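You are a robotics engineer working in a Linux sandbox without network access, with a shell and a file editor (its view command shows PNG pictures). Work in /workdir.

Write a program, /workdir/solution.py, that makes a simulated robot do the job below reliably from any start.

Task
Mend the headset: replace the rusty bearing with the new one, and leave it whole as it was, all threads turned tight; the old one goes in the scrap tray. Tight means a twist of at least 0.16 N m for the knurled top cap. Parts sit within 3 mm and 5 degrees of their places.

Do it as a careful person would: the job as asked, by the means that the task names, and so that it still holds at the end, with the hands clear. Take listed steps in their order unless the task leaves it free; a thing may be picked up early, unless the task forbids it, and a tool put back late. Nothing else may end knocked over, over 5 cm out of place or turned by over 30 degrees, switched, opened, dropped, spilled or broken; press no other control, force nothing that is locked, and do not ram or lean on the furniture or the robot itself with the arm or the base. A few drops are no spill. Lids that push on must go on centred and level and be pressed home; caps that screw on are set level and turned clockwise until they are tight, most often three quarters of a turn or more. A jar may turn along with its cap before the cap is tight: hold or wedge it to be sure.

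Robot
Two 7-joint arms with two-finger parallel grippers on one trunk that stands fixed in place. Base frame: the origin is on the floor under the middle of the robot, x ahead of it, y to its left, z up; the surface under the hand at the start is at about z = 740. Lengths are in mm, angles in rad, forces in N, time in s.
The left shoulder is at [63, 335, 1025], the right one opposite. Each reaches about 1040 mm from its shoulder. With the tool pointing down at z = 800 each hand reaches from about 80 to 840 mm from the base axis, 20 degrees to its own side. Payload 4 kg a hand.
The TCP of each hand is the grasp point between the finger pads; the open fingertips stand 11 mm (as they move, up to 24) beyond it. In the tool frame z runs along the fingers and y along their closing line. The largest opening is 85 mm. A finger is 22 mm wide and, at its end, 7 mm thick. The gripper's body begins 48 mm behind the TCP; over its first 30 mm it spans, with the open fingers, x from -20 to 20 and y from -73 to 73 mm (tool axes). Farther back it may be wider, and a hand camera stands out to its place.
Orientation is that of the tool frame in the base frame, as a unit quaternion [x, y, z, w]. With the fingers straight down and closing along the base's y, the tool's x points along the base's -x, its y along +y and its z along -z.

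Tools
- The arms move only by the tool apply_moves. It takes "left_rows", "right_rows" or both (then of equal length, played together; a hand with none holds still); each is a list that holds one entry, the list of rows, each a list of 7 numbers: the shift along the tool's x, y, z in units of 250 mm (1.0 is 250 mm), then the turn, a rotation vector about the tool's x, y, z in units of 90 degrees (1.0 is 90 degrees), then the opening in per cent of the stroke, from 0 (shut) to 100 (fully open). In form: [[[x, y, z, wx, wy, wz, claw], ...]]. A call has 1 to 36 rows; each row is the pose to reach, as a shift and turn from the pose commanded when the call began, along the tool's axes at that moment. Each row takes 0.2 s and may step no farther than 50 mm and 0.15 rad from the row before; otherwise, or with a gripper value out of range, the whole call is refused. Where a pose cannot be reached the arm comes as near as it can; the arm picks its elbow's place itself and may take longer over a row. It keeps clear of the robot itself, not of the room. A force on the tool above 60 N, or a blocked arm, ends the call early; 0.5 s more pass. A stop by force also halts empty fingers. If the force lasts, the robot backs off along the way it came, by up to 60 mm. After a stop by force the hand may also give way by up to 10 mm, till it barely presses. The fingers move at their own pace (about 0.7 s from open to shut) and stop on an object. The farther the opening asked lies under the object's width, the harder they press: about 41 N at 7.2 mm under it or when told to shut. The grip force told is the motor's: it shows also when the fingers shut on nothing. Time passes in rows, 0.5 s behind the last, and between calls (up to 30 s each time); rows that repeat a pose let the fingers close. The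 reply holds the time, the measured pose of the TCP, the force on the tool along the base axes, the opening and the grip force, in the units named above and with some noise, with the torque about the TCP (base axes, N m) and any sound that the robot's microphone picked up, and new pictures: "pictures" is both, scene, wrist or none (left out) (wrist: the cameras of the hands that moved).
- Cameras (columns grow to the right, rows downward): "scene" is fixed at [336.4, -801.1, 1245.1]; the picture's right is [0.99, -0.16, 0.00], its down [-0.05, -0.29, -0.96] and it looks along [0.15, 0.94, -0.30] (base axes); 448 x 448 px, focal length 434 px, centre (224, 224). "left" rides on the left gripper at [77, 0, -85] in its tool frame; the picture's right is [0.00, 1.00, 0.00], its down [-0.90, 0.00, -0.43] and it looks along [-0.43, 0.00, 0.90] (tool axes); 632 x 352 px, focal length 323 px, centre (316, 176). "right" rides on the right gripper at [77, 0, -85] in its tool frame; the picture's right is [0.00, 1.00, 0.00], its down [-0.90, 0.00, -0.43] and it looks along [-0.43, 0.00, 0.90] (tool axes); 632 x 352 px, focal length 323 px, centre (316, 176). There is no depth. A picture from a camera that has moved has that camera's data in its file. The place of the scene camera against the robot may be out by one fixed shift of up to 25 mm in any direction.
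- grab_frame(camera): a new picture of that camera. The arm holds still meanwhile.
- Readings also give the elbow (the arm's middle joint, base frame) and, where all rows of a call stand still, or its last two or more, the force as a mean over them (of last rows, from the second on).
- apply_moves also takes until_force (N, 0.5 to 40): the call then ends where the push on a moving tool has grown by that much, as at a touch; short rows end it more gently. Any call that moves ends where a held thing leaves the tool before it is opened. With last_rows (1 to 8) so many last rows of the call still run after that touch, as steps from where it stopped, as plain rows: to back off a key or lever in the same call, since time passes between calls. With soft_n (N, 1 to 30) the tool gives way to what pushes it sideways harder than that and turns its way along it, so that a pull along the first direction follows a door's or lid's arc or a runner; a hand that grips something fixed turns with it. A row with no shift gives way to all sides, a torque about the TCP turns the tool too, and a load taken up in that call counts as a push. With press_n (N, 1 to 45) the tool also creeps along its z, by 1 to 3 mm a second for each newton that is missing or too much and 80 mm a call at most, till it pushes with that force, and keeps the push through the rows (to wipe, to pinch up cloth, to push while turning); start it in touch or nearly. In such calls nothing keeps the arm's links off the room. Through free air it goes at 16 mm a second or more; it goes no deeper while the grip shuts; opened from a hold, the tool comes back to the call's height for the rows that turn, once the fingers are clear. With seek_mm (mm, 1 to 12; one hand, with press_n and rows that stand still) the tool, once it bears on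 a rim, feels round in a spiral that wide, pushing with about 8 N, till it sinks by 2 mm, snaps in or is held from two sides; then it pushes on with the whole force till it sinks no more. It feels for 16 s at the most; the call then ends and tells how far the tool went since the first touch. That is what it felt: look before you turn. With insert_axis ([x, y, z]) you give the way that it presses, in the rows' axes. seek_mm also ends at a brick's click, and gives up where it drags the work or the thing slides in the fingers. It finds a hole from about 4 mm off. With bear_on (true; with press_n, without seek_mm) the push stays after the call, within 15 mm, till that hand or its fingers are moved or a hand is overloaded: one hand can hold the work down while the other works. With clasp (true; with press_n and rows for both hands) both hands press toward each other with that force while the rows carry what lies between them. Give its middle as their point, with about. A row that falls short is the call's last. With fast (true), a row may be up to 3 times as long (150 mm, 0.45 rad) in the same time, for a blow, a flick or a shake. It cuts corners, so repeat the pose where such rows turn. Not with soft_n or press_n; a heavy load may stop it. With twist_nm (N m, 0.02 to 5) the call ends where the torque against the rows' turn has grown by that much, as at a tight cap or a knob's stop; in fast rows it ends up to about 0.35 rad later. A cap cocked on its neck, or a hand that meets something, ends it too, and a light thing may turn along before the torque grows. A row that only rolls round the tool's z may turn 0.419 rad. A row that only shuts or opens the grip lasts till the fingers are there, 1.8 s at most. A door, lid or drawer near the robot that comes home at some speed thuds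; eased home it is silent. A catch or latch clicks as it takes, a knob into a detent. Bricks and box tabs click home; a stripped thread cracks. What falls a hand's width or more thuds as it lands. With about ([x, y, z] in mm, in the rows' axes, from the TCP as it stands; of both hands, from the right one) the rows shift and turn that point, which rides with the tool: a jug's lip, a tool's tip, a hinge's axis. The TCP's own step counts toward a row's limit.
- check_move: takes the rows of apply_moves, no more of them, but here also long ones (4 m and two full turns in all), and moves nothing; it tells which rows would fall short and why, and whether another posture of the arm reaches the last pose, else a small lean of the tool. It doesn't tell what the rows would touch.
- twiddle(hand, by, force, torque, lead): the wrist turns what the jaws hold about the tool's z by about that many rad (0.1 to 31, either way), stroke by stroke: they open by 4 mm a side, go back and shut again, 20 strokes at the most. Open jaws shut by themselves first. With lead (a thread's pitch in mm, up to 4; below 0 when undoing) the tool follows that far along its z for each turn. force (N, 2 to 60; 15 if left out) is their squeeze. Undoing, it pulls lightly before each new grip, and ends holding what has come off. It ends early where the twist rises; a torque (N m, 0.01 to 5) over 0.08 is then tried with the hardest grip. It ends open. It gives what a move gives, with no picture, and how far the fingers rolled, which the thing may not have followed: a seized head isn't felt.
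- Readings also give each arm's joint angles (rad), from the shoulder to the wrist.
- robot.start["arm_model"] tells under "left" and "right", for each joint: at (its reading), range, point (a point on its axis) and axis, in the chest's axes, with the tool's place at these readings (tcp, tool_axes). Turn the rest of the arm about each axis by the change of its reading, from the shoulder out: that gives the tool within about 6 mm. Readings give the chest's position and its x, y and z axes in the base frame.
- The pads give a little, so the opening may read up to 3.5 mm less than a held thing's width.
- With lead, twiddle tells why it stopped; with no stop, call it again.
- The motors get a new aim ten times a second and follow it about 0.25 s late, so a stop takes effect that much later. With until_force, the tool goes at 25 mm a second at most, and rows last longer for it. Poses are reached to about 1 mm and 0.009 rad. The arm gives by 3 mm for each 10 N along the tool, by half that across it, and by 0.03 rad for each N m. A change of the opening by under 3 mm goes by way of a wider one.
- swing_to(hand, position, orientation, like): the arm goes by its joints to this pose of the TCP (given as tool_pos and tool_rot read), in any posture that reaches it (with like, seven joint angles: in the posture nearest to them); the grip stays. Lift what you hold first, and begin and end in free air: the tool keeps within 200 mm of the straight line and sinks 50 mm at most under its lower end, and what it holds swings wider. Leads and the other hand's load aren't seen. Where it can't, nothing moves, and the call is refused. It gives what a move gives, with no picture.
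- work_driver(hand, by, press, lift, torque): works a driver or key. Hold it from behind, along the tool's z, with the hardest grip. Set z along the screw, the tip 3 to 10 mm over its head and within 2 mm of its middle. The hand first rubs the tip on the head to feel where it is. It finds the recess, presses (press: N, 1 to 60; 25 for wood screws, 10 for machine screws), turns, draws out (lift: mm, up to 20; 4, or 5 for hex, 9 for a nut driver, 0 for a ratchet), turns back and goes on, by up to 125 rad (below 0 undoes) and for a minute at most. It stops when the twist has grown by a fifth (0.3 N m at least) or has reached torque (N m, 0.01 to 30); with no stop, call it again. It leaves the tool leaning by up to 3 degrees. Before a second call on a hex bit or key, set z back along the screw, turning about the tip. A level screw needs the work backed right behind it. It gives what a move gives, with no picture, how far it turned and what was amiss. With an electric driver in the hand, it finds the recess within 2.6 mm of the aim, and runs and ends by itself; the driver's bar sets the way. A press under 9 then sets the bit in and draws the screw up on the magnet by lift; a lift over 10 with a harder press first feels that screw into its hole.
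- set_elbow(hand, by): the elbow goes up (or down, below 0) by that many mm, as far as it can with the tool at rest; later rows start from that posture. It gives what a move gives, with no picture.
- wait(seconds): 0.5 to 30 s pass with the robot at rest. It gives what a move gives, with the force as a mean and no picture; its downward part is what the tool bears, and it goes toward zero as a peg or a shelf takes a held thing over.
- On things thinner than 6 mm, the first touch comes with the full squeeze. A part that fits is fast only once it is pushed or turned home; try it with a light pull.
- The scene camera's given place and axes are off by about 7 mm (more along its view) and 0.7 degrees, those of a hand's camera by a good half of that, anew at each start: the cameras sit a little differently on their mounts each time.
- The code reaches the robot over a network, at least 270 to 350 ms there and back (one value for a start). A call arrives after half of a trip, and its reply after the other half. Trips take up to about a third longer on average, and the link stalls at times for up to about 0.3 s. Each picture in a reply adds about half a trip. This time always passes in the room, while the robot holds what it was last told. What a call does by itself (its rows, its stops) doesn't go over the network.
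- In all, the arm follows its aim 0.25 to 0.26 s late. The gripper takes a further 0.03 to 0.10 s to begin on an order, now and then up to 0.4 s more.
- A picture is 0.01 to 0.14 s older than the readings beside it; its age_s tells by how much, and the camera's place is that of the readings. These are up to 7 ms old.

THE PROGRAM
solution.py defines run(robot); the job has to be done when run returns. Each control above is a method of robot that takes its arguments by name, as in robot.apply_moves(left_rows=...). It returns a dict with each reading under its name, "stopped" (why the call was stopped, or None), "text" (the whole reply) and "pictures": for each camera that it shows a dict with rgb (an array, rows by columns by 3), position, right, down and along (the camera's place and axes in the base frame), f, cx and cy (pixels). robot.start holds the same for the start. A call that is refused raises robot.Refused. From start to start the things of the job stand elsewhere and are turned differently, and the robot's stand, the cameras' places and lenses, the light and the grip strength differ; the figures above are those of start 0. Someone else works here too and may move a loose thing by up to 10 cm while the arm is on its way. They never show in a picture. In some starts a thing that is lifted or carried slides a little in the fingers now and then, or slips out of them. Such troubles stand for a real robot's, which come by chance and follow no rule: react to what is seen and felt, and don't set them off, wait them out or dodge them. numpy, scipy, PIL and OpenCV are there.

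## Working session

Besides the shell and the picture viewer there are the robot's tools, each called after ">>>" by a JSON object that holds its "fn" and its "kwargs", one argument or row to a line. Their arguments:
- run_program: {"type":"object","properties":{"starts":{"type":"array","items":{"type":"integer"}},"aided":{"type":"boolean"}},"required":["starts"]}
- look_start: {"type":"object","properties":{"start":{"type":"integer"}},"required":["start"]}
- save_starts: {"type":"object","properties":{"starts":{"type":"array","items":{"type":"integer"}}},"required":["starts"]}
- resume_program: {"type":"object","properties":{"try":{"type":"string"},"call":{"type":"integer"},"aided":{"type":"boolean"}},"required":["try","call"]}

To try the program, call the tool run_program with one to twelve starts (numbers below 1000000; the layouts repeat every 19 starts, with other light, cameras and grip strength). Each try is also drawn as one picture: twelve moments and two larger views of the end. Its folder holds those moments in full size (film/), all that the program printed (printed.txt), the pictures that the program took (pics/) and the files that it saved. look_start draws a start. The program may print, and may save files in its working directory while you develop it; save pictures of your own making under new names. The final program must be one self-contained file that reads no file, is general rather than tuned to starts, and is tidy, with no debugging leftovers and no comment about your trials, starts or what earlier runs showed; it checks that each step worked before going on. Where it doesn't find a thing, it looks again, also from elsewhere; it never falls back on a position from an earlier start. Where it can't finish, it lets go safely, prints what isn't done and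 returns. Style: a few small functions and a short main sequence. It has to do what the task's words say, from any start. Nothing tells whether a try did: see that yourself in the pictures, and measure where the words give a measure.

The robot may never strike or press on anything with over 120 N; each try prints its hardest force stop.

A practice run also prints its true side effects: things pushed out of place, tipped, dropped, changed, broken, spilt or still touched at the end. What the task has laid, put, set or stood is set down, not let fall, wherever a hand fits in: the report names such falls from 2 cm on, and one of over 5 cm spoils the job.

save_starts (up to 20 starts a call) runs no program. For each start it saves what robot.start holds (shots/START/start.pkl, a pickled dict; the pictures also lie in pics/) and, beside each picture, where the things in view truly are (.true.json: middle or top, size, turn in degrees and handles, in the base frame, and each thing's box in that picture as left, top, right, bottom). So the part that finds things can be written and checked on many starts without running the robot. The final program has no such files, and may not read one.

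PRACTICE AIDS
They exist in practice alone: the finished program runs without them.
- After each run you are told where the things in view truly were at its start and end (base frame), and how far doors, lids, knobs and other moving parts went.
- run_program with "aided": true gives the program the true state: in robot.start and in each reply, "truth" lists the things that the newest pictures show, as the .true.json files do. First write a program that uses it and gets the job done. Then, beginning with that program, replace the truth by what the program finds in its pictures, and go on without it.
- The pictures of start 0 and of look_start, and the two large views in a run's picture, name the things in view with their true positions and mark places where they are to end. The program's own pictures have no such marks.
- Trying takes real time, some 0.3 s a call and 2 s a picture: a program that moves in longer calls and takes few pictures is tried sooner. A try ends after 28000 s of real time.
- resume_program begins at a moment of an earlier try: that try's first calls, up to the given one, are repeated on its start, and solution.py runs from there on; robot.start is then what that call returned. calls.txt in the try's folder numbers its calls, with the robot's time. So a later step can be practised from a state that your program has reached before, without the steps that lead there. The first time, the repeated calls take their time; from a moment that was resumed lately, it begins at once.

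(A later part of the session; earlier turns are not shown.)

```bash
cd /workdir; ls dev runs | head -80; wc -l dev/main.py; cat dev/build.sh; sed -n 1,380p dev/main.py
```

```text
dev:
a.py
an37.py
an38.py
b.py
base.py
build.sh
cam.py
capset.pkl
capset.py
collect.py
dump.py
ed.py
el.py
el2.py
ins.py
ins2.py
lg.py
m.py
main.py
motion.py
mounts.pkl
pa.py
pb.py
pc.py
pd.py
pe.py
pf.py
st.py
t1.py
t10.py
t11.py
t12.py
t13.py
t14.py
t2.py
t3.py
t4.py
t5.py
t6.py
t7.py
t8.py
t9.py
u1.py
u2.py
u3.py
u4.py
u5.py
u6.py
v1.py
v2.py
v3.py
v3b.py
v4.py
v5.py
v6.py
v6a.py
v7.py
v8.py
v8a.py
vis.py
wrap.py

runs:
002_start8
003_start8
004_start8
005_start8
006_start8
007_start8
008_start0
008_start1
008_start2
008_start8
009_start0
009_start3
009_start4
009_start5
009_start6
009_start8
1088 dev/main.py
cat /workdir/dev/main.py $1 /workdir/dev/wrap.py > /workdir/solution.py; python3 -m py_compile /workdir/solution.py
"""Swap the rusty bearing of a scooter headset, guided by the right hand's camera and by touch.

Lengths are in mm and angles in degrees. Heights count from the top of the kit's mat.
The pose of a part is (x, y, z, tilt about x, tilt about y) of the middle of its underside;
that of a hand is (x, y, z, yaw, lean about the closing line).
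"""
import contextlib
import itertools
from dataclasses import dataclass, field

import cv2
import numpy as np
from scipy.optimize import least_squares
from scipy.spatial.transform import Rotation as Rot

BENCH, TRAY_FLOOR, PEDESTAL, HOLDER_TOP, STEERER_TOP = -12, 4, 10, 14, 276
LOW, HIGH = 70, 320                # heights at which the hand travels
YAW = -20                          # of the working hand, clear of the wrist's stop
STEM, THREAD = 10, 4               # lengths of the cap's stem, and of the part of it that screws in
FEELER = 32.5                      # opening at which the fingertips pass the steerer, but not the parts on it
TIGHT = 0.16                       # N m

# In the kit's frame: the steerer is the origin, and the deck runs along y.
HOLDER_BEARING = -128.8            # direction in which the cap's holder stands
GROUND = (-290, -325), (95, 640)   # corners of the mat with its margin, where a lost part is sought
DECK, DECK_TILT = 49, 8            # height of the deck's plane at the steerer, and its rise toward the tail
LANE, FRONT = (-145, 0), (-15, -165)  # where the hand goes up and down, and where it passes round the fork
SPOTS = [(-150, -210), (-180, 120), (-180, 185), (-80, -205), (-200, -50), (-205, 30), (-115, 120)]
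LOOKOUTS = [(-150, 0, 240, YAW, 0), (-190, 180, 210, YAW, 0), (-170, -170, 210, YAW, 0), (-150, 90, 90, YAW, -25),
            (-150, 280, 90, YAW, -25), (10, -130, 200, -270, 0), (-150, 280, 150, -290, 0), (-80, -100, HIGH, YAW, -20),
            (-120, -150, 250, -120, 0), (-150, 130, HIGH, YAW, -20)]
# The steerer, the down tube, the deck, its prop, and the bench beyond the mat: x, y from, y to, radius, bottom, top.
OBSTACLES = [(0, 0, 0, 25, 0, 295), (0, 0, 70, 25, 100, 215), (0, 70, 140, 25, 50, 165), (0, 150, 560, 54, 48, 95),
             (0, 440, 440, 55, 0, 50), (170, -100, 560, 60, 0, 200)]
SHOE = (0, 0, 0, 32, 0, 12)        # under the fork

# Balls round the hand, in the tool's frame: x, y, z, radius.
HAND = np.array([(0, s * y, z, r) for s in (-1, 1) for y, z, r in ((30, 12, 11), (38, -15, 14), (48, -50, 22))]
                + [(0, 0, -z, 42) for z in (100, 150, 200, 250, 300)] + [(-38, 0, -90, 24), (77, 0, -90, 22)]
                + [(58, y, -141, 22) for y in (-25, 25)])
SHOULDER, ARM, WRIST = (62, -335, 1025), 725, 310  # the right arm's reach, and how far its wrist is behind the TCP
POSTURE = [0, 0.5, -0.5, 1.2, 0.3, 1.7, 2]         # joint angles far from the stops, in rad

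# Ranges of hue, saturation and brightness (that of the mat is 1).
COLOURS = dict(wood=(20, 45, 0.3, 0.7, 0.8, 3), red=(-12, 9, 0.5, 1, 0.7, 4), teal=(150, 195, 0.4, 1, 0.3, 4),
               orange=(10, 27, 0.62, 1, 0.9, 4), gold=(29, 52, 0.56, 1, 0.8, 4), blue=(205, 238, 0.35, 1, 0.4, 4),
               brown=(5, 30, 0.25, 0.7, 0.25, 1.25), black=(-30, 330, 0, 0.45, 0, 0.62),
               steel=(-30, 330, 0, 0.36, 0, 9), light=(-30, 330, 0, 0.3, 1.15, 9),
               silver=[(-30, 330, 0, 0.3, 1.2, 9), (-10, 45, 0.08, 0.3, 0.8, 9)])

WHOLE, NEAR, FAR = 0, 1, -1        # the half of a circle that shows, as seen from the camera


class Stuck(Exception):
    """A step that could not be done."""


@dataclass
class Shape:
    colour: str
    face: tuple                    # radius and height of a circle that has the colour
    edges: list                    # radius, height and visible half of each sharp circle
    least: float = 0.3             # the score that tells it from other things
    tint: float = 0.0              # extra weight on changes of colour, for a thing that mirrors the room


@dataclass(eq=False)
class Part:
    name: str
    width: float
    height: float
    seat: float                    # height of its underside in the headset
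    bite: float                    # how far below its top the fingertips can reach there
    shape: Shape
    fallen: Shape = None           # what to look for in a search, if not that shape
    pose: np.ndarray = None        # where it is known to lie, off the steerer
    flipped: bool = False
    balks: int = 0                 # times that it met something too soon when set down
    searches: int = 0              # times that it was sought everywhere in vain
    missed: list = field(default_factory=list)  # grasps that did not get it
    sought: list = field(default_factory=list)  # places and yaws of close looks that did not show it

    @property
    def top(self):
        return self.seat + self.height


def tube(colour, outer, inner, height):
    return Shape(colour, ((outer + inner) / 2, height),
                 [(outer, height - 0.5, FAR), (outer, 0.5, NEAR), (inner, height - 0.5, NEAR), (inner, 0.5, FAR)])


HOLDER = Shape('wood', (9.5, 14), [(13, 14, WHOLE), (5.85, 12.5, WHOLE)])
STEERER = Shape('steel', (9, 0), [(13.5, -0.5, WHOLE), (3.7, -0.5, WHOLE)])
CAP = Shape('light', (12, 13), [(17.6, 13, WHOLE)], 0.43)
FALLEN_CAP = Shape('silver', CAP.face, CAP.edges + [(17.8, 0, NEAR)], 0.45, 6)
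CLAMP = Shape('teal', (17.2, 22), [(18.95, 21.5, FAR), (14.65, 20.25, WHOLE), (14, 1.75, FAR)])
COVER = Shape('black', (19, 8), [(22.8, 0, NEAR), (22.5, 6.8, FAR), (14.7, 10, NEAR), (14.4, 5.2, FAR)], 0.35)
BEARING = Shape('steel', (17.6, 7), [(18.85, 7, WHOLE), (16.5, 7, WHOLE), (14.85, 6.5, NEAR), (20.2, 6.5, FAR)], 0.43)


def vec(*values):
    return np.array(values, float)


def wrap(angle, middle=0.0):
    return (angle - middle + 180) % 360 - 180 + middle


def heading(way):
    return np.degrees(np.arctan2(way[1], way[0]))


def towards(angle):
    return vec(np.cos(np.radians(angle)), np.sin(np.radians(angle)))


def apart(a, b):
    """Distance on the level between points or poses."""
    return np.linalg.norm(a[..., :2] - b[..., :2], axis=-1)


def near(point, radius):
    return lambda poses: apart(poses, point) < radius


def raised(pose, z):
    return np.r_[pose[:2], max(pose[2], z), pose[3:]]


def tilt_of(poses):
    tilts = np.asarray(poses)[..., 3:]
    return Rot.from_rotvec(np.concatenate([tilts, 0 * tilts[..., :1]], -1), degrees=True)


# ---------------------------------------------------------------- seeing

class View:
    """A picture of the hand camera, with the camera's true mount allowed for."""

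    def __init__(self, picture, floor, mount):
        self.picture, self.floor = picture, floor
        self.centre = vec(picture['cx'], picture['cy'])
        self.rgb = np.asarray(picture['rgb'], np.float32)
        self.slopes, self.masks = {}, {}
        soft = cv2.GaussianBlur(self.rgb, (0, 0), 0.7)
        bright = soft.max(2)
        grey = soft[(soft.min(2) > 0.75 * bright) & (bright > 55) & (bright < 135)]
        self.hsv = cv2.cvtColor(soft / (np.median(grey, 0) if len(grey) else np.float32(90)), cv2.COLOR_RGB2HSV)
        self.hsv[..., 0] = wrap(self.hsv[..., 0], 150)
        self.remount(mount)

    def remount(self, mount):
        axes = np.array([self.picture[k] for k in ('right', 'down', 'along')], float).T
        self.origin = vec(*self.picture['position']) - (0, 0, self.floor) + axes @ mount[:3]
        self.axes = axes @ Rot.from_rotvec(mount[3:], degrees=True).as_matrix()

    def project(self, points):
        d = (points - self.origin) @ self.axes
        return d[..., :2] / np.maximum(d[..., 2:], 1) * self.picture['f'] + self.centre

    def on_level(self, pixels, z):
        rays = np.c_[(pixels - self.centre) / self.picture['f'], np.ones(len(pixels))] @ self.axes.T
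        return self.origin + rays * (z - self.origin[2]) / np.minimum(rays[:, 2:], -0.05)

    def mask(self, colour):
        if colour not in self.masks:
            fits = [np.all((self.hsv >= ranges[:, 0]) & (self.hsv <= ranges[:, 1]), 2)
                    for ranges in np.reshape(COLOURS[colour], (-1, 3, 2))]
            self.masks[colour] = np.any(fits, 0).astype(np.float32)
        return self.masks[colour]

    def slope(self, blur, tint):
        if (blur, tint) not in self.slopes:
            soft = cv2.GaussianBlur(np.sqrt(self.rgb + 4), (0, 0), blur)
            soft = np.dstack([soft, tint * np.clip(soft[..., 0] - soft[..., 2], -0.5, 1.5)]) if tint else soft
            self.slopes[blur, tint] = [cv2.Sobel(soft, cv2.CV_32F, dx, 1 - dx) * blur / 8 for dx in (1, 0)]
        return self.slopes[blur, tint]

    def blob(self, colour, z):
        """The largest patch of a colour, as points at height z."""
        count, labels, stats, _ = cv2.connectedComponentsWithStats(self.mask(colour).astype(np.uint8))
        if count < 2:
            return np.zeros((0, 3))
        return self.on_level(np.argwhere(labels == 1 + stats[1:, 4].argmax())[:, ::-1] + 0.5, z)


def sample(image, pixels):
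    return cv2.remap(image, (pixels - 0.5).astype(np.float32), None, cv2.INTER_LINEAR)


def circles(sizes, poses, count):
    """Points, outward and forward directions of circles (radius, height) on a part at each pose."""
    out = np.tile(np.c_[towards(np.arange(count) * 360 / count).T, np.zeros(count)], (len(sizes), 1))
    radius, height = np.repeat([size[:2] for size in sizes], count, 0).T
    turn = tilt_of(poses).as_matrix().transpose(0, 2, 1)
    points = out * radius[:, None] + np.outer(height, (0, 0, 1))
    return points @ turn + poses[:, None, :3], out @ turn, np.cross((0, 0, 1), out) @ turn


def colour_score(view, shape, poses):
    """How much of the shape's face has its colour, for each pose; none of it if the face is seen edge-on."""
    points, out, forward = circles([shape.face], poses, 16)
    sight = view.origin - points[:, 0]
    shows = np.sum(np.cross(out[:, 0], forward[:, 0]) * sight, 1) > 0.38 * np.linalg.norm(sight, axis=1)
    return sample(view.mask(shape.colour), view.project(points)).mean(1) * shows


def edge_score(view, shape, poses, blur, count=48):
    """How well the picture's edges follow the shape's circles, from 0 to 1, for each pose."""
    points, out, forward = circles(shape.edges, poses, count)
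    pixels = view.project(points)
    way = view.project(points + 0.1 * forward) - pixels
    way /= np.linalg.norm(way, axis=-1, keepdims=True) + 1e-9
    gx, gy = (sample(slope, pixels) for slope in view.slope(blur, shape.tint))
    across = np.linalg.norm(gx * way[..., 1:] - gy * way[..., :1], axis=-1)
    along = np.linalg.norm(gx * way[..., :1] + gy * way[..., 1:], axis=-1)
    edge = np.maximum(across - along, 0)
    side = np.repeat([e[2] for e in shape.edges], count)
    facing = np.sum(out * (view.origin - points), -1) / np.linalg.norm(view.origin - points, axis=-1)
    weight = np.where(side == WHOLE, 1, np.clip(side * facing * 10 + 0.1, 0, 1))
    return np.sum(weight * edge / (edge + 0.6), 1) / np.sum(weight, 1)


def refine(views, shape, pose, free):
    """Climb to the best pose along the free directions. Gives the pose and its score."""
    steps, size = np.array(list(itertools.product((0, -1, 1), repeat=len(free)))) @ np.array(free, float), 0.5
    for _ in range(60):
        scores = np.mean([edge_score(view, shape, pose + size * steps, 1.0) for view in views], 0)
        pose = pose + size * steps[scores.argmax()]
        size /= 1 if scores.argmax() else 2
        if size < 0.05:
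            break
    return pose, scores.max() * np.mean([colour_score(view, shape, pose[None])[0] for view in views]) ** 0.5


def in_batches(score, poses):
    """Score many poses with little memory."""
    return np.concatenate([[], *(score(poses[i:i + 1000]) for i in range(0, len(poses), 1000))])


def shortlist(views, shape, poses, blur, count, keep):
    colour = in_batches(lambda some: colour_score(views[-1], shape, some), poses)
    poses, weight = poses[colour > 0.3], colour[colour > 0.3] ** 0.5
    edges = in_batches(lambda some: sum(edge_score(view, shape, some, blur, count) for view in views), poses)
    return poses[np.argsort(-edges * weight)[:keep]]


def best_fit(views, shape, poses, free=np.eye(5)[:2]):
    """The best pose that can be climbed to from any of many, and its score."""
    poses = shortlist(views, shape, shortlist(views, shape, poses, 2.0, 14, 400), 1.0, 36, 4)
    return max((refine(views, shape, pose, free) for pose in poses), key=score_of, default=(None, 0.0))


def score_of(found):
    return found[1]


def places(view, rest, where):
    """Poses within a region, two pixels apart, that have the same rest: a height and two tilts."""
    rows, columns = view.rgb.shape[:2]
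    points = view.on_level(np.mgrid[0:columns:2, 0:rows:2].reshape(2, -1).T, rest[0])
    points = points[where(points)]
    return np.c_[points, np.tile(rest[1:], (len(points), 1))]


def detect(view, shape, rest, where):
    """The best pose of a shape that rests in a known way within a region, and its score."""
    return best_fit([view], shape, places(view, rest, where))


def rim_depth(shape, tilt):
    return shape.edges[0][0] * np.sin(np.radians(tilt))


def leaning(view, shape, tilts, where):
    """Poses within a region in which a shape leans with its rim on the mat."""
    return np.concatenate([places(view, (rim_depth(shape, tilt), *tilt * towards(way)), where)
                           for tilt in tilts for way in range(0, 360, 24)])


def triangulate(views, shape, where):
    """The best pose of a shape that lies flat, or else leans, and its score."""
    flat = max((best_fit(views, shape, places(views[-1], (z, 0, 0), where))
                for z in (BENCH, 0, TRAY_FLOOR, PEDESTAL, HOLDER_TOP)), key=score_of)
    pose, score = best_fit(views, shape, leaning(views[-1], shape, (17, 30, 45), where), np.diag((1, 1, 1, 3, 3)))
    tilt = np.linalg.norm(pose[3:]) if score > flat[1] + 0.03 else 0
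    return (pose, score) if 8 < tilt < 65 and pose[2] > rim_depth(shape, tilt) - 3 else flat


def lug_heading(view, pose):
    """Direction in which the clamp's two lugs point."""
    angles = np.arange(0, 360, 0.5)
    points = circles([(r, h) for r in (25, 27, 29) for h in (14, 17, 20)], pose[None], len(angles))[0]
    teal = sample(view.mask('teal'), view.project(points)).reshape(-1, len(angles)).mean(0)
    rough = angles[np.argmax([teal[abs(wrap(angles - a)) < 20].sum() for a in angles])]
    close = abs(wrap(angles - rough)) < 35
    return rough + np.average(wrap(angles - rough)[close], weights=teal[close] + 1e-9)


def spot_tray(view):
    red = view.blob('red', 15)
    if len(red) < 500:
        return None
    middle, sides, _ = cv2.minAreaRect(red[:, :2].astype(np.float32))
    return vec(*middle) if 75 < min(sides) < 125 and 100 < max(sides) < 160 else None


# ---------------------------------------------------------------- moving

def attitude(yaw, lean=0.0):
    return Rot.from_euler('ZY', (yaw, 180 + lean), degrees=True)


def backed(pose, distance):
    """A hand's pose, drawn back along the fingers."""
    return np.r_[pose[:3] - attitude(*pose[3:]).apply((0, 0, distance)), pose[3:]]


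def reach(gap):
    """How far the fingertips stand beyond the TCP at an opening."""
    return np.sqrt(57.15 ** 2 - (gap / 2 - 5) ** 2) - 32.8


class Hand:
    """One arm, moved through poses in the base frame, with its gripper rolled by a fixed angle."""

    def __init__(self, robot, side, roll=0.0):
        self.robot, self.side = robot, side
        self.roll = Rot.from_euler('z', roll, degrees=True)
        self.floor = 740.0 - BENCH
        self.mount = np.zeros(6)
        self.goal = vec(0, 0, 0, roll, 0)
        self.resync(robot.start)

    def read(self, reply):
        self.reply, self.stopped = reply, reply['stopped']
        self.pos = vec(*reply[self.side + '_tool_pos']) - (0, 0, self.floor)
        self.rot = Rot.from_quat(reply[self.side + '_tool_rot'])
        self.opening = reply[self.side + '_opening']
        self.force, self.torque = vec(*reply[self.side + '_ft_force']), vec(*reply[self.side + '_ft_torque'])

    def resync(self, reply, gap=None):
        """Take the measured pose for the commanded one."""
        self.read(reply)
        _, across, along = (self.rot * self.roll.inv()).as_matrix().T
        yaw = wrap(heading(across) - 90, self.goal[3])
        self.goal = vec(*self.pos, yaw, heading((-along[2], -along[:2] @ towards(yaw))))
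        self.aim, self.aim_rot, self.gain = self.pos, self.rot, 0.9
        self.gap = self.opening if gap is None else gap

    def send(self, poses, **options):
        back, turns = self.aim_rot.inv(), [attitude(*p[3:]) * self.roll for p in poses]
        rows = [[*back.apply(p[:3] - self.aim) / 250, *(back * turn).as_rotvec(degrees=True) / 90,
                 min(self.gap / 0.85, 100)] for p, turn in zip(poses, turns)]
        self.read(self.robot.apply_moves(**{self.side + '_rows': [np.array(rows).tolist()]}, **options))
        self.goal, off = poses[-1], (turns[-1].inv() * self.rot).as_rotvec()
        if self.stopped or np.linalg.norm(self.pos - self.goal[:3]) > 6 or np.linalg.norm(off) > 0.07:
            self.resync(self.reply, self.gap)
            return False
        self.aim = self.goal[:3] + self.gain * (self.pos - self.goal[:3])
        self.aim_rot, self.gain = turns[-1] * Rot.from_rotvec(self.gain * off), 0.35
        return True

    def move(self, *poses, gap=None, step=40.0, hold=0, pictures='none', **options):
        """Go straight through poses, which keep what they leave out. Tells whether the hand got there."""
        self.gap = self.gap if gap is None else gap
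        path = [self.goal]
        for pose, size in zip(poses, np.broadcast_to(step, len(poses))):
            pose = np.r_[pose, path[-1][len(pose):]]
            way = pose - path[-1]
            count = np.ceil(max(np.linalg.norm(way[:3]) / size, np.linalg.norm(way[3:]) / 7.6) - 0.01)
            path += list(np.linspace(path[-1], pose, int(count) + 1)[1:])
        path, shortfalls = (path[1:] or path) + [path[-1]] * hold, 0
        while path:
            now = list(itertools.takewhile(lambda p: abs(p[3] - self.goal[3]) < 140, path[:36]))
            if not self.send(now, pictures='none' if path[len(now):] else pictures, **options):
                shortfalls += 1
                rest = np.array(path[np.linalg.norm(np.array(now) - self.goal, axis=1).argmin():])
                astray = np.any(np.abs(rest[0] - self.goal) > (25, 25, 25, 5, 5))
```

```bash
cd /workdir; sed -n 381,760p dev/main.py
```

```text
                if self.stopped or self.pushes() or astray or shortfalls > 2:
                    return False
                path = list(rest)
            else:
                path = path[len(now):]
        return True

    def stand_by(self, pose):
        """Rise to a pose in free air, and there undo a half turn of the shoulder, which would run it into its stop."""
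        self.move(raised(self.goal, HIGH), pose)
        reply, side = self.reply, self.side
        if reply[side + '_joint angles'][1] < 0:
            with contextlib.suppress(self.robot.Refused):
                self.resync(self.robot.swing_to(hand=side, position=reply[side + '_tool_pos'],
                                                orientation=reply[side + '_tool_rot'], like=POSTURE), self.gap)

    def shift(self, way, **options):
        return self.move(self.goal[:3] + way, **options)

    def settle(self, pose):
        """Come at a pose from above till the hand is right there."""
        for _ in range(4):
            if self.pushes() or (apart(self.pos, pose) < 0.9 and abs(self.pos[2] - pose[2]) < 0.4):
                return
            self.move(raised(pose, pose[2] + 2), pose)

    def grip(self, gap, **options):
        self.move(gap=gap, hold=2, **options)

    def pushes(self):
        return np.linalg.norm(self.force) > 6

    def holds(self, part):
        return self.gap < part.width - 5 and abs(self.opening - part.width) < 2.5

    def stay(self, count=2, pictures='none', **options):
        rows = [[0, 0, 0, 0, 0, 0, min(self.gap / 0.85, 100)]] * count
        self.resync(self.robot.apply_moves(**{self.side + '_rows': [rows]}, pictures=pictures, **options), self.gap)

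    def view(self):
        if self.side not in (self.reply.get('pictures') or {}):
            self.stay(pictures='wrist')
        return View(self.reply['pictures'][self.side], self.floor, self.mount)


# ---------------------------------------------------------------- the job

class Job:
    def __init__(self, robot):
        self.robot, self.hand, self.helper = robot, Hand(robot, 'right'), Hand(robot, 'left', roll=-90)
        self.cap = Part('top cap', 36, 13, 278, 12, CAP, FALLEN_CAP)
        self.clamp = Part('clamp', 38.5, 22, 256, 24, CLAMP)
        self.orange = Part('orange spacer', 35.5, 10, 246, 9.6, tube('orange', 17.9, 14.9, 10))
        self.gold = Part('gold spacer', 35.5, 10, 236, 9.6, tube('gold', 17.9, 14.9, 10))
        self.cover = Part('dust cover', 44.5, 11, 225, 16, COVER)
        self.ring = Part('compression ring', 35.5, 5, 224, 4.6, tube('blue', 17.9, 14.8, 5))
        self.rusty = Part('rusty bearing', 40, 7, 217, 4.6, tube('brown', 20.3, 14.9, 7))
        self.new = Part('new bearing', 40, 7, 217, 4.6, BEARING)
        self.stack = [self.ring, self.cover, self.gold, self.orange, self.clamp]
        self.parts = [self.rusty, self.new, *self.stack, self.cap]
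        self.axis = self.holder = self.tray = None
        self.yaw = 0.0                 # of the kit
        self.lugs = self.lugs_home = 90.0  # where the clamp's lugs point, and where they did at first
        self.lugs_held = 180.0         # the same against the hand's yaw
        self.middle = 0.0              # of the fingers, along the tool's y
        self.held = np.zeros(3)        # underside of the held part, in the tool's frame
        self.held_tilt = 0.0           # about the closing line

    # ---- getting about

    def in_kit(self, x, y):
        return self.axis + x * towards(self.yaw) + y * towards(self.yaw + 90)

    def kit_xy(self, points):
        return (points[..., :2] - self.axis) @ np.array([towards(self.yaw), towards(self.yaw + 90)]).T

    def over(self, xy, z, yaw=YAW):
        """The hand's pose that has the middle of its fingers over a point."""
        return vec(*(xy[:2] - self.middle * towards(yaw + 90)), z, yaw, 0)

    def clearance(self, pose, obstacles=OBSTACLES):
        """Room between obstacles and the hand at a pose."""
        balls = attitude(*pose[3:]).apply(HAND[:, :3]) + pose[:3]
        (x, y), z = self.kit_xy(balls).T, balls[:, 2]
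        return min((np.hypot(np.maximum(np.hypot(x - x0, y - np.clip(y, y0, y1)) - radius, 0), z - np.clip(z, bottom, top))
                    - HAND[:, 3]).min() for x0, y0, y1, radius, bottom, top in obstacles)

    def awkwardness(self, pose):
        """How unfit a pose is: near the frame, out of reach, leaning, or turned far."""
        wrist = backed(pose, WRIST)[:3] + (0, 0, self.hand.floor)
        return (3 * max(15 - self.clearance(pose), 0) + 3 * max(np.linalg.norm(wrist - SHOULDER) - ARM, 0)
                + abs(pose[4]) / 3 + abs(pose[3] - YAW) / 100 + 30 * (abs(pose[3] + 160) > 155))

    def detour(self, start, goal):
        """The plainest way round the frame that has room."""
        def way(*vias):
            poses = [vec(*self.in_kit(*via), max(start[2], goal[2]), goal[3], 0) for via in vias]
            return [start, *(np.r_[pose[:3], start[3], 0] for pose in poses[:1]), *poses, goal]

        def room(poses):
            return min(20, *(self.clearance(p) for a, b in zip(poses, poses[1:]) for p in np.linspace(a, b, 15)))
        return max((way(), way(LANE), way(FRONT), way(LANE, FRONT), way(FRONT, LANE)), key=room)

    def route(self, start, goal):
        """The way between two poses: over the frame when high, round it when low, and up or down in the lane."""
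        def overhead(pose):
            return pose[2] > HIGH - 30 or apart(pose, self.axis) < 15
        if apart(start, goal) < 8 and np.abs(start - goal)[3:].max() < 5:
            return []
        if overhead(goal):
            return [raised(start, HIGH), raised(goal, HIGH)] if overhead(start) else self.route(goal, start)[::-1]
        if not overhead(start):
            return self.detour(raised(start, LOW), raised(goal, LOW))
        lane = vec(*self.in_kit(*LANE), max(goal[2], LOW), goal[3], 0)
        return [raised(start, HIGH), raised(lane, HIGH), *self.detour(lane, raised(goal, LOW))]

    def travel(self, goal, **options):
        """Go to a pose, and feel the way over the last stretch if that ends close by the frame."""
        route = self.route(self.hand.goal, goal)
        if len(route) > 1 and goal[2] < HIGH - 30 and self.clearance(goal) < 12:
            return (self.hand.move(*route[:-1], gap=options.get('gap'))
                    and self.hand.move(goal, until_force=8, **options))
        return self.hand.move(*route, goal, **options)

    def look_from(self, pose, gap=None):
        self.travel(pose, gap=gap, hold=1, pictures='wrist')
        return self.hand.view()

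    # ---- finding the kit

    def survey(self):
        self.stow_helper()
        self.holder = self.look_for('holder', self.spot_holder)
        self.set_axis(self.look_for('top cap', self.spot_cap))
        self.tray = self.look_for('scrap tray', spot_tray)
        self.hand.stand_by(vec(470, -170, 430, 0, 0))
        self.calibrate()
        while not self.locate(self.new):
            print('Looking again for the new bearing.')
        self.sight_cap()

    def stow_helper(self):
        self.helper.stand_by(vec(430, 590, 450, 20, 0))

    def look_for(self, name, finder):
        """Look from where the hand is, and then from high over the bench, till the finder gives something."""
        found = finder(self.hand.view())
        for x, y in ((450, -60), (450, -240), (450, 140), (330, 140), (330, -60)):
            if found is None:
                self.hand.move(raised(self.hand.goal, HIGH), vec(x, y, 430, 0, 0), hold=1, pictures='wrist')
                found = finder(self.hand.view())
        if found is None:
            raise Stuck(f'the {name} is not to be seen')
        return found

    def spot_holder(self, view):
        pose, score = detect(view, HOLDER, (0, 0, 0), near(view.origin, 700))
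        return pose if score > 0.45 else None

    def spot_cap(self, view):
        teal = view.blob('teal', self.clamp.top - 8)
        if len(teal) < 60 or abs(apart(teal.mean(0), self.holder) - 167) > 50:
            return None
        pose, score = detect(view, CAP, (self.cap.seat, 0, 0), near(teal.mean(0), 35))
        return pose if score > 0.35 else None

    def set_axis(self, pose):
        self.axis = pose[:2]
        self.yaw = wrap(heading(self.holder[:2] - self.axis) - HOLDER_BEARING)

    def calibrate(self):
        """Find the camera's true mount from views of the holder, and the mat's height by touching that."""
        hand, views = self.hand, []
        self.travel(self.over(self.holder, 110))
        for x, y, z, yaw in [(0, 0, 110, 0), (45, -15, 165, 0), (-60, -35, 125, 0), (20, 30, 85, 0), (0, 0, 65, 0),
                             (0, 0, 65, -90), (-45, -15, 145, -90), (-40, -30, 145, -180), (0, 0, 65, -180)]:
            hand.move(self.over(self.holder[:2] + self.in_kit(x, y) - self.axis, z, YAW + yaw), hold=2, pictures='wrist')
            view = hand.view()
            pose, score = detect(view, HOLDER, (0, 0, 0), near(self.holder, 30))
            if score > 0.45:
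                views.append((view, view.project(pose[:3] + (0, 0, HOLDER_TOP))))
        if len(views) < 6:
            raise Stuck('the camera could not be calibrated')
        self.solve_mount(views)
        hand.move(self.over(self.holder, 65), gap=14)
        if hand.move(self.over(self.holder, 46), self.over(self.holder, 22), step=(5, 1.5), until_force=3):
            raise Stuck('the holder was not felt')
        hand.floor = self.helper.floor = hand.floor + hand.pos[2] - reach(14) - HOLDER_TOP
        hand.resync(hand.reply)
        self.helper.resync(hand.reply)
        self.solve_mount(views)

    def solve_mount(self, views):
        def errors(x):
            for view, _ in views:
                view.floor = self.hand.floor
                view.remount(x[:6])
            seen = [view.project(vec(*x[6:], HOLDER_TOP)) - pixel for view, pixel in views]
            return np.r_[np.ravel(seen) / 0.3, x[:3] / 8, x[3:6] / 0.6]
        best = least_squares(errors, np.r_[self.hand.mount, self.holder[:2]], loss='soft_l1').x
        self.hand.mount, self.holder = best[:6], best[6:]

    def sight_cap(self):
        """Measure the steerer's axis on the cap, from two sides, and how the clamp is turned."""
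        for _ in range(3):
            views = [self.look_from(self.over(self.axis, HIGH, yaw), gap=60) for yaw in (YAW, -90)]
            seen = [detect(view, CAP, (self.cap.seat, 0, 0), near(self.axis, 25)) for view in views]
            if min(score for _, score in seen) > 0.35 and apart(seen[0][0], seen[1][0]) < 1.5:
                self.set_axis((seen[0][0] + seen[1][0]) / 2)
                self.lugs = self.lugs_home = lug_heading(views[1], vec(*self.axis, self.clamp.seat, 0, 0))
                return
            self.set_axis(self.look_for('top cap', self.spot_cap))
        raise Stuck('the top cap could not be measured')

    def follow_kit(self, view):
        """See that the steerer stands where it did, and go by its new place if not. Tells whether it has moved."""
        tops = [(STEERER, STEERER_TOP), (CAP, self.cap.seat), (CAP, self.cap.seat + THREAD)]
        for radius in (2, 110):
            pose, score = max((detect(view, shape, (z, 0, 0), near(self.axis, radius)) for shape, z in tops),
                              key=score_of)
            if score > (0.3 if radius == 2 else 0.55):
                way = pose[:2] - self.axis
                if np.linalg.norm(way) < 3:
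                    return False
                self.axis, self.holder = self.axis + way, self.holder + way
                return True
        return False

    # ---- finding a loose part

    def neighbours(self, part):
        """Places of the other things that are known to lie about."""
        return [p.pose[:2] for p in self.parts if p.pose is not None and p is not part]

    def note_pose(self, part, view, pose):
        part.pose = pose
        if part is self.clamp:
            self.lugs = lug_heading(view, pose)

    def confirm(self, part, view):
        """Tells whether the part lies as it is thought to, and corrects its place."""
        pose, score = detect(view, part.shape, part.pose[2:], near(part.pose, 6))
        if score > part.shape.least:
            self.note_pose(part, view, pose)
        return score > part.shape.least

    def close_look(self, part):
        return self.confirm(part, self.look_from(backed(self.grasp_for(part), 50), gap=part.width + 14))

    def locate(self, part):
        """See how a loose part lies, looking round for it if need be. Tells whether it was found."""
        if part.pose is not None:
            if (not part.missed and self.close_look(part)) or self.examine(part, part.pose):
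                return True
        for x, y, *pose in LOOKOUTS:
            view, wrong = self.look_from(vec(*self.in_kit(x, y), *pose), gap=85), []
            for _ in range(2):
                guess = self.guess(part, view, wrong)
                if guess is None:
                    break
                if self.examine(part, guess):
                    return True
                wrong.append(guess)
        part.searches += 1
        if part.searches == 3:
            raise Stuck(f'the {part.name} is not to be seen')
        return False

    def on_deck(self, view, where):
        """Poses within a region in which a part lies flat on the deck."""
        def strip(y):
            rest = (DECK + y * np.tan(np.radians(DECK_TILT)), *DECK_TILT * towards(self.yaw))
            return places(view, rest, lambda poses: where(poses) & np.all(abs(self.kit_xy(poses) - (0, y)) < (45, 15), 1))
        return np.concatenate([strip(y) for y in range(185, 560, 30)])

    def guess(self, part, view, wrong):
        """The likeliest place of a part in a picture taken from afar."""
        def where(poses):
            inside = np.all((self.kit_xy(poses) > GROUND[0]) & (self.kit_xy(poses) < GROUND[1]), 1)
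            free = [apart(poses, place) > 18 for place in self.neighbours(part) + wrong + [self.axis]]
            return np.all(free + [inside, apart(poses, view.origin) < 400], 0)
        shape = part.fallen or part.shape
        pose, score = max(detect(view, shape, (0, 0, 0), where), best_fit([view], shape, self.on_deck(view, where)),
                          key=score_of)
        if score < shape.least:
            tilted = best_fit([view], shape, leaning(view, shape, [33], where))
            pose, score = tilted if tilted[1] > shape.least else (pose, score)
        return pose if score > 0.7 * shape.least else None

    def vantage(self, part, place):
        """Two poses side by side from which the camera has a free view of a place, from a new side if it can."""
        def pair(yaw, back):
            return [self.over(place[:2] - back * towards(yaw) + side * towards(yaw + 90), 100, yaw) for side in (-50, 50)]

        def cost(poses):
            below_camera = [pose - (*50 * towards(pose[3]), 40, 0, 0) for pose in poses]
            stale = sum(apart(place, old) < 30 and abs(wrap(poses[0][3] - old[2])) < 70 for old in part.sought)
            return sum(map(self.awkwardness, poses + below_camera)) + apart(poses[0], place) / 100 + 15 * stale
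        return min((pair(yaw, back) for yaw in YAW - 45 * np.arange(7) for back in (0, 45, 80)), key=cost)

    def examine(self, part, guess):
        """Look closely at a place, on the bench from two sides. Tells whether the part is there, and notes how it lies."""
        if guess[2] > DECK:
            part.pose, part.flipped = guess, part is self.cap
            part.pose = part.pose if self.close_look(part) else None
            return part.pose is not None
        vantage = self.vantage(part, guess)
        if min(map(self.clearance, vantage)) < -5:
            return False
        views = [self.look_from(pose, gap=85) for pose in vantage]

        def where(poses):
            return np.all([apart(poses, guess) < 25] + [apart(poses, place) > 8 for place in self.neighbours(part)], 0)
        shape = part.fallen or part.shape
        pose, score = triangulate(views, shape, where)
        if score < shape.least:
            part.pose = None
            part.sought.append(np.r_[guess[:2], vantage[0][3]])
            return False
        part.flipped = part is self.cap and pose[2] < STEM - 3 and not pose[3:].any()
        self.note_pose(part, views[-1], pose)
        return True

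    # ---- in the hand

    def note_hold(self, part, pose):
        """Note how a part that has just been gripped at a pose sits in the fingers."""
        hand = self.hand
        self.held = hand.rot.inv().apply(pose[:3] - hand.pos)
        self.held[1], self.held_tilt = self.middle, pose[3:] @ towards(hand.goal[3] + 90) - hand.goal[4]
        if part is self.clamp:
            self.lugs_held = self.lugs - hand.goal[3]
        part.pose, part.missed, part.sought = None, [], []

    def close_on(self, part, pose):
        self.hand.grip(part.width - 10)
        if self.hand.holds(part):
            self.note_hold(part, pose)
        return self.hand.holds(part)

    def held_at(self):
        return self.hand.pos + self.hand.rot.apply(self.held)

    def overhang(self, part):
        """How far the fingertips stand out beyond the held part."""
        return reach(part.width) - self.held[2]

    def holds_above(self, part, z):
        return self.hand.holds(part) and self.held_at()[2] > z

    def check_hold(self, part):
        """See where the part sits in the fingers: at the noted depth and tilt, unless it has plainly slid."""
        hand, shape = self.hand, part.shape
        view, (x, y, z) = hand.view(), np.c_[hand.rot.as_matrix().T, np.zeros((3, 2))]
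        noted = np.r_[self.held_at(), (hand.goal[4] + self.held_tilt) * y[:2]]
        sight, pivot = np.r_[noted[:3] - view.origin, 0, 0] / 70, np.r_[-x[:3] * part.height / 28, 2 * y[:2]]
        grid = noted + np.mgrid[-6:6:0.8, -0.8:0.9:0.8, -14:6:1.0].reshape(3, -1).T @ np.array([x, y, z])
        pose, score = best_fit([view], shape, grid, [x, y, sight])
        tilted = max((best_fit([view], shape, grid + k * pivot, [x, y, sight, pivot]) for k in (-7, -2.5, 2.5, 7)),
                     key=score_of)
        if tilted[1] > max(score + 0.055, 0.45):
            pose = tilted[0]
            self.held_tilt = pose[3:] @ y[:2] - hand.goal[4]
        elif score < 0.3:
            return
        elif abs((pose - noted) @ z) < 1.7:
            pose, _ = refine([view], shape, pose + (pose - noted) @ z * (0.7 * x - z), [x, y])
        self.held = hand.rot.inv().apply(pose[:3] - hand.pos)
        if part is self.clamp:
            self.lugs_held = lug_heading(view, pose) - hand.goal[3]

    def carrying(self, part, xy, z):
        """The hand's pose that has the held part as upright as it can, with its underside at a point."""
        yaw = wrap(self.lugs_home - self.lugs_held, -155) if part is self.clamp else YAW
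        turn = (yaw, np.clip(-self.held_tilt, *(-28, 36) if part is self.cap else (-20, 20)))
        return vec(*(vec(*xy[:2], z) - attitude(*turn).apply(self.held)), *turn)

    def turn_over(self, part):
        """Pass an upside-down part to the left hand, face to face, which sets it down right way up."""
        hand, helper, rest = self.hand, self.helper, self.free_spot(part, (-170, 45))
```

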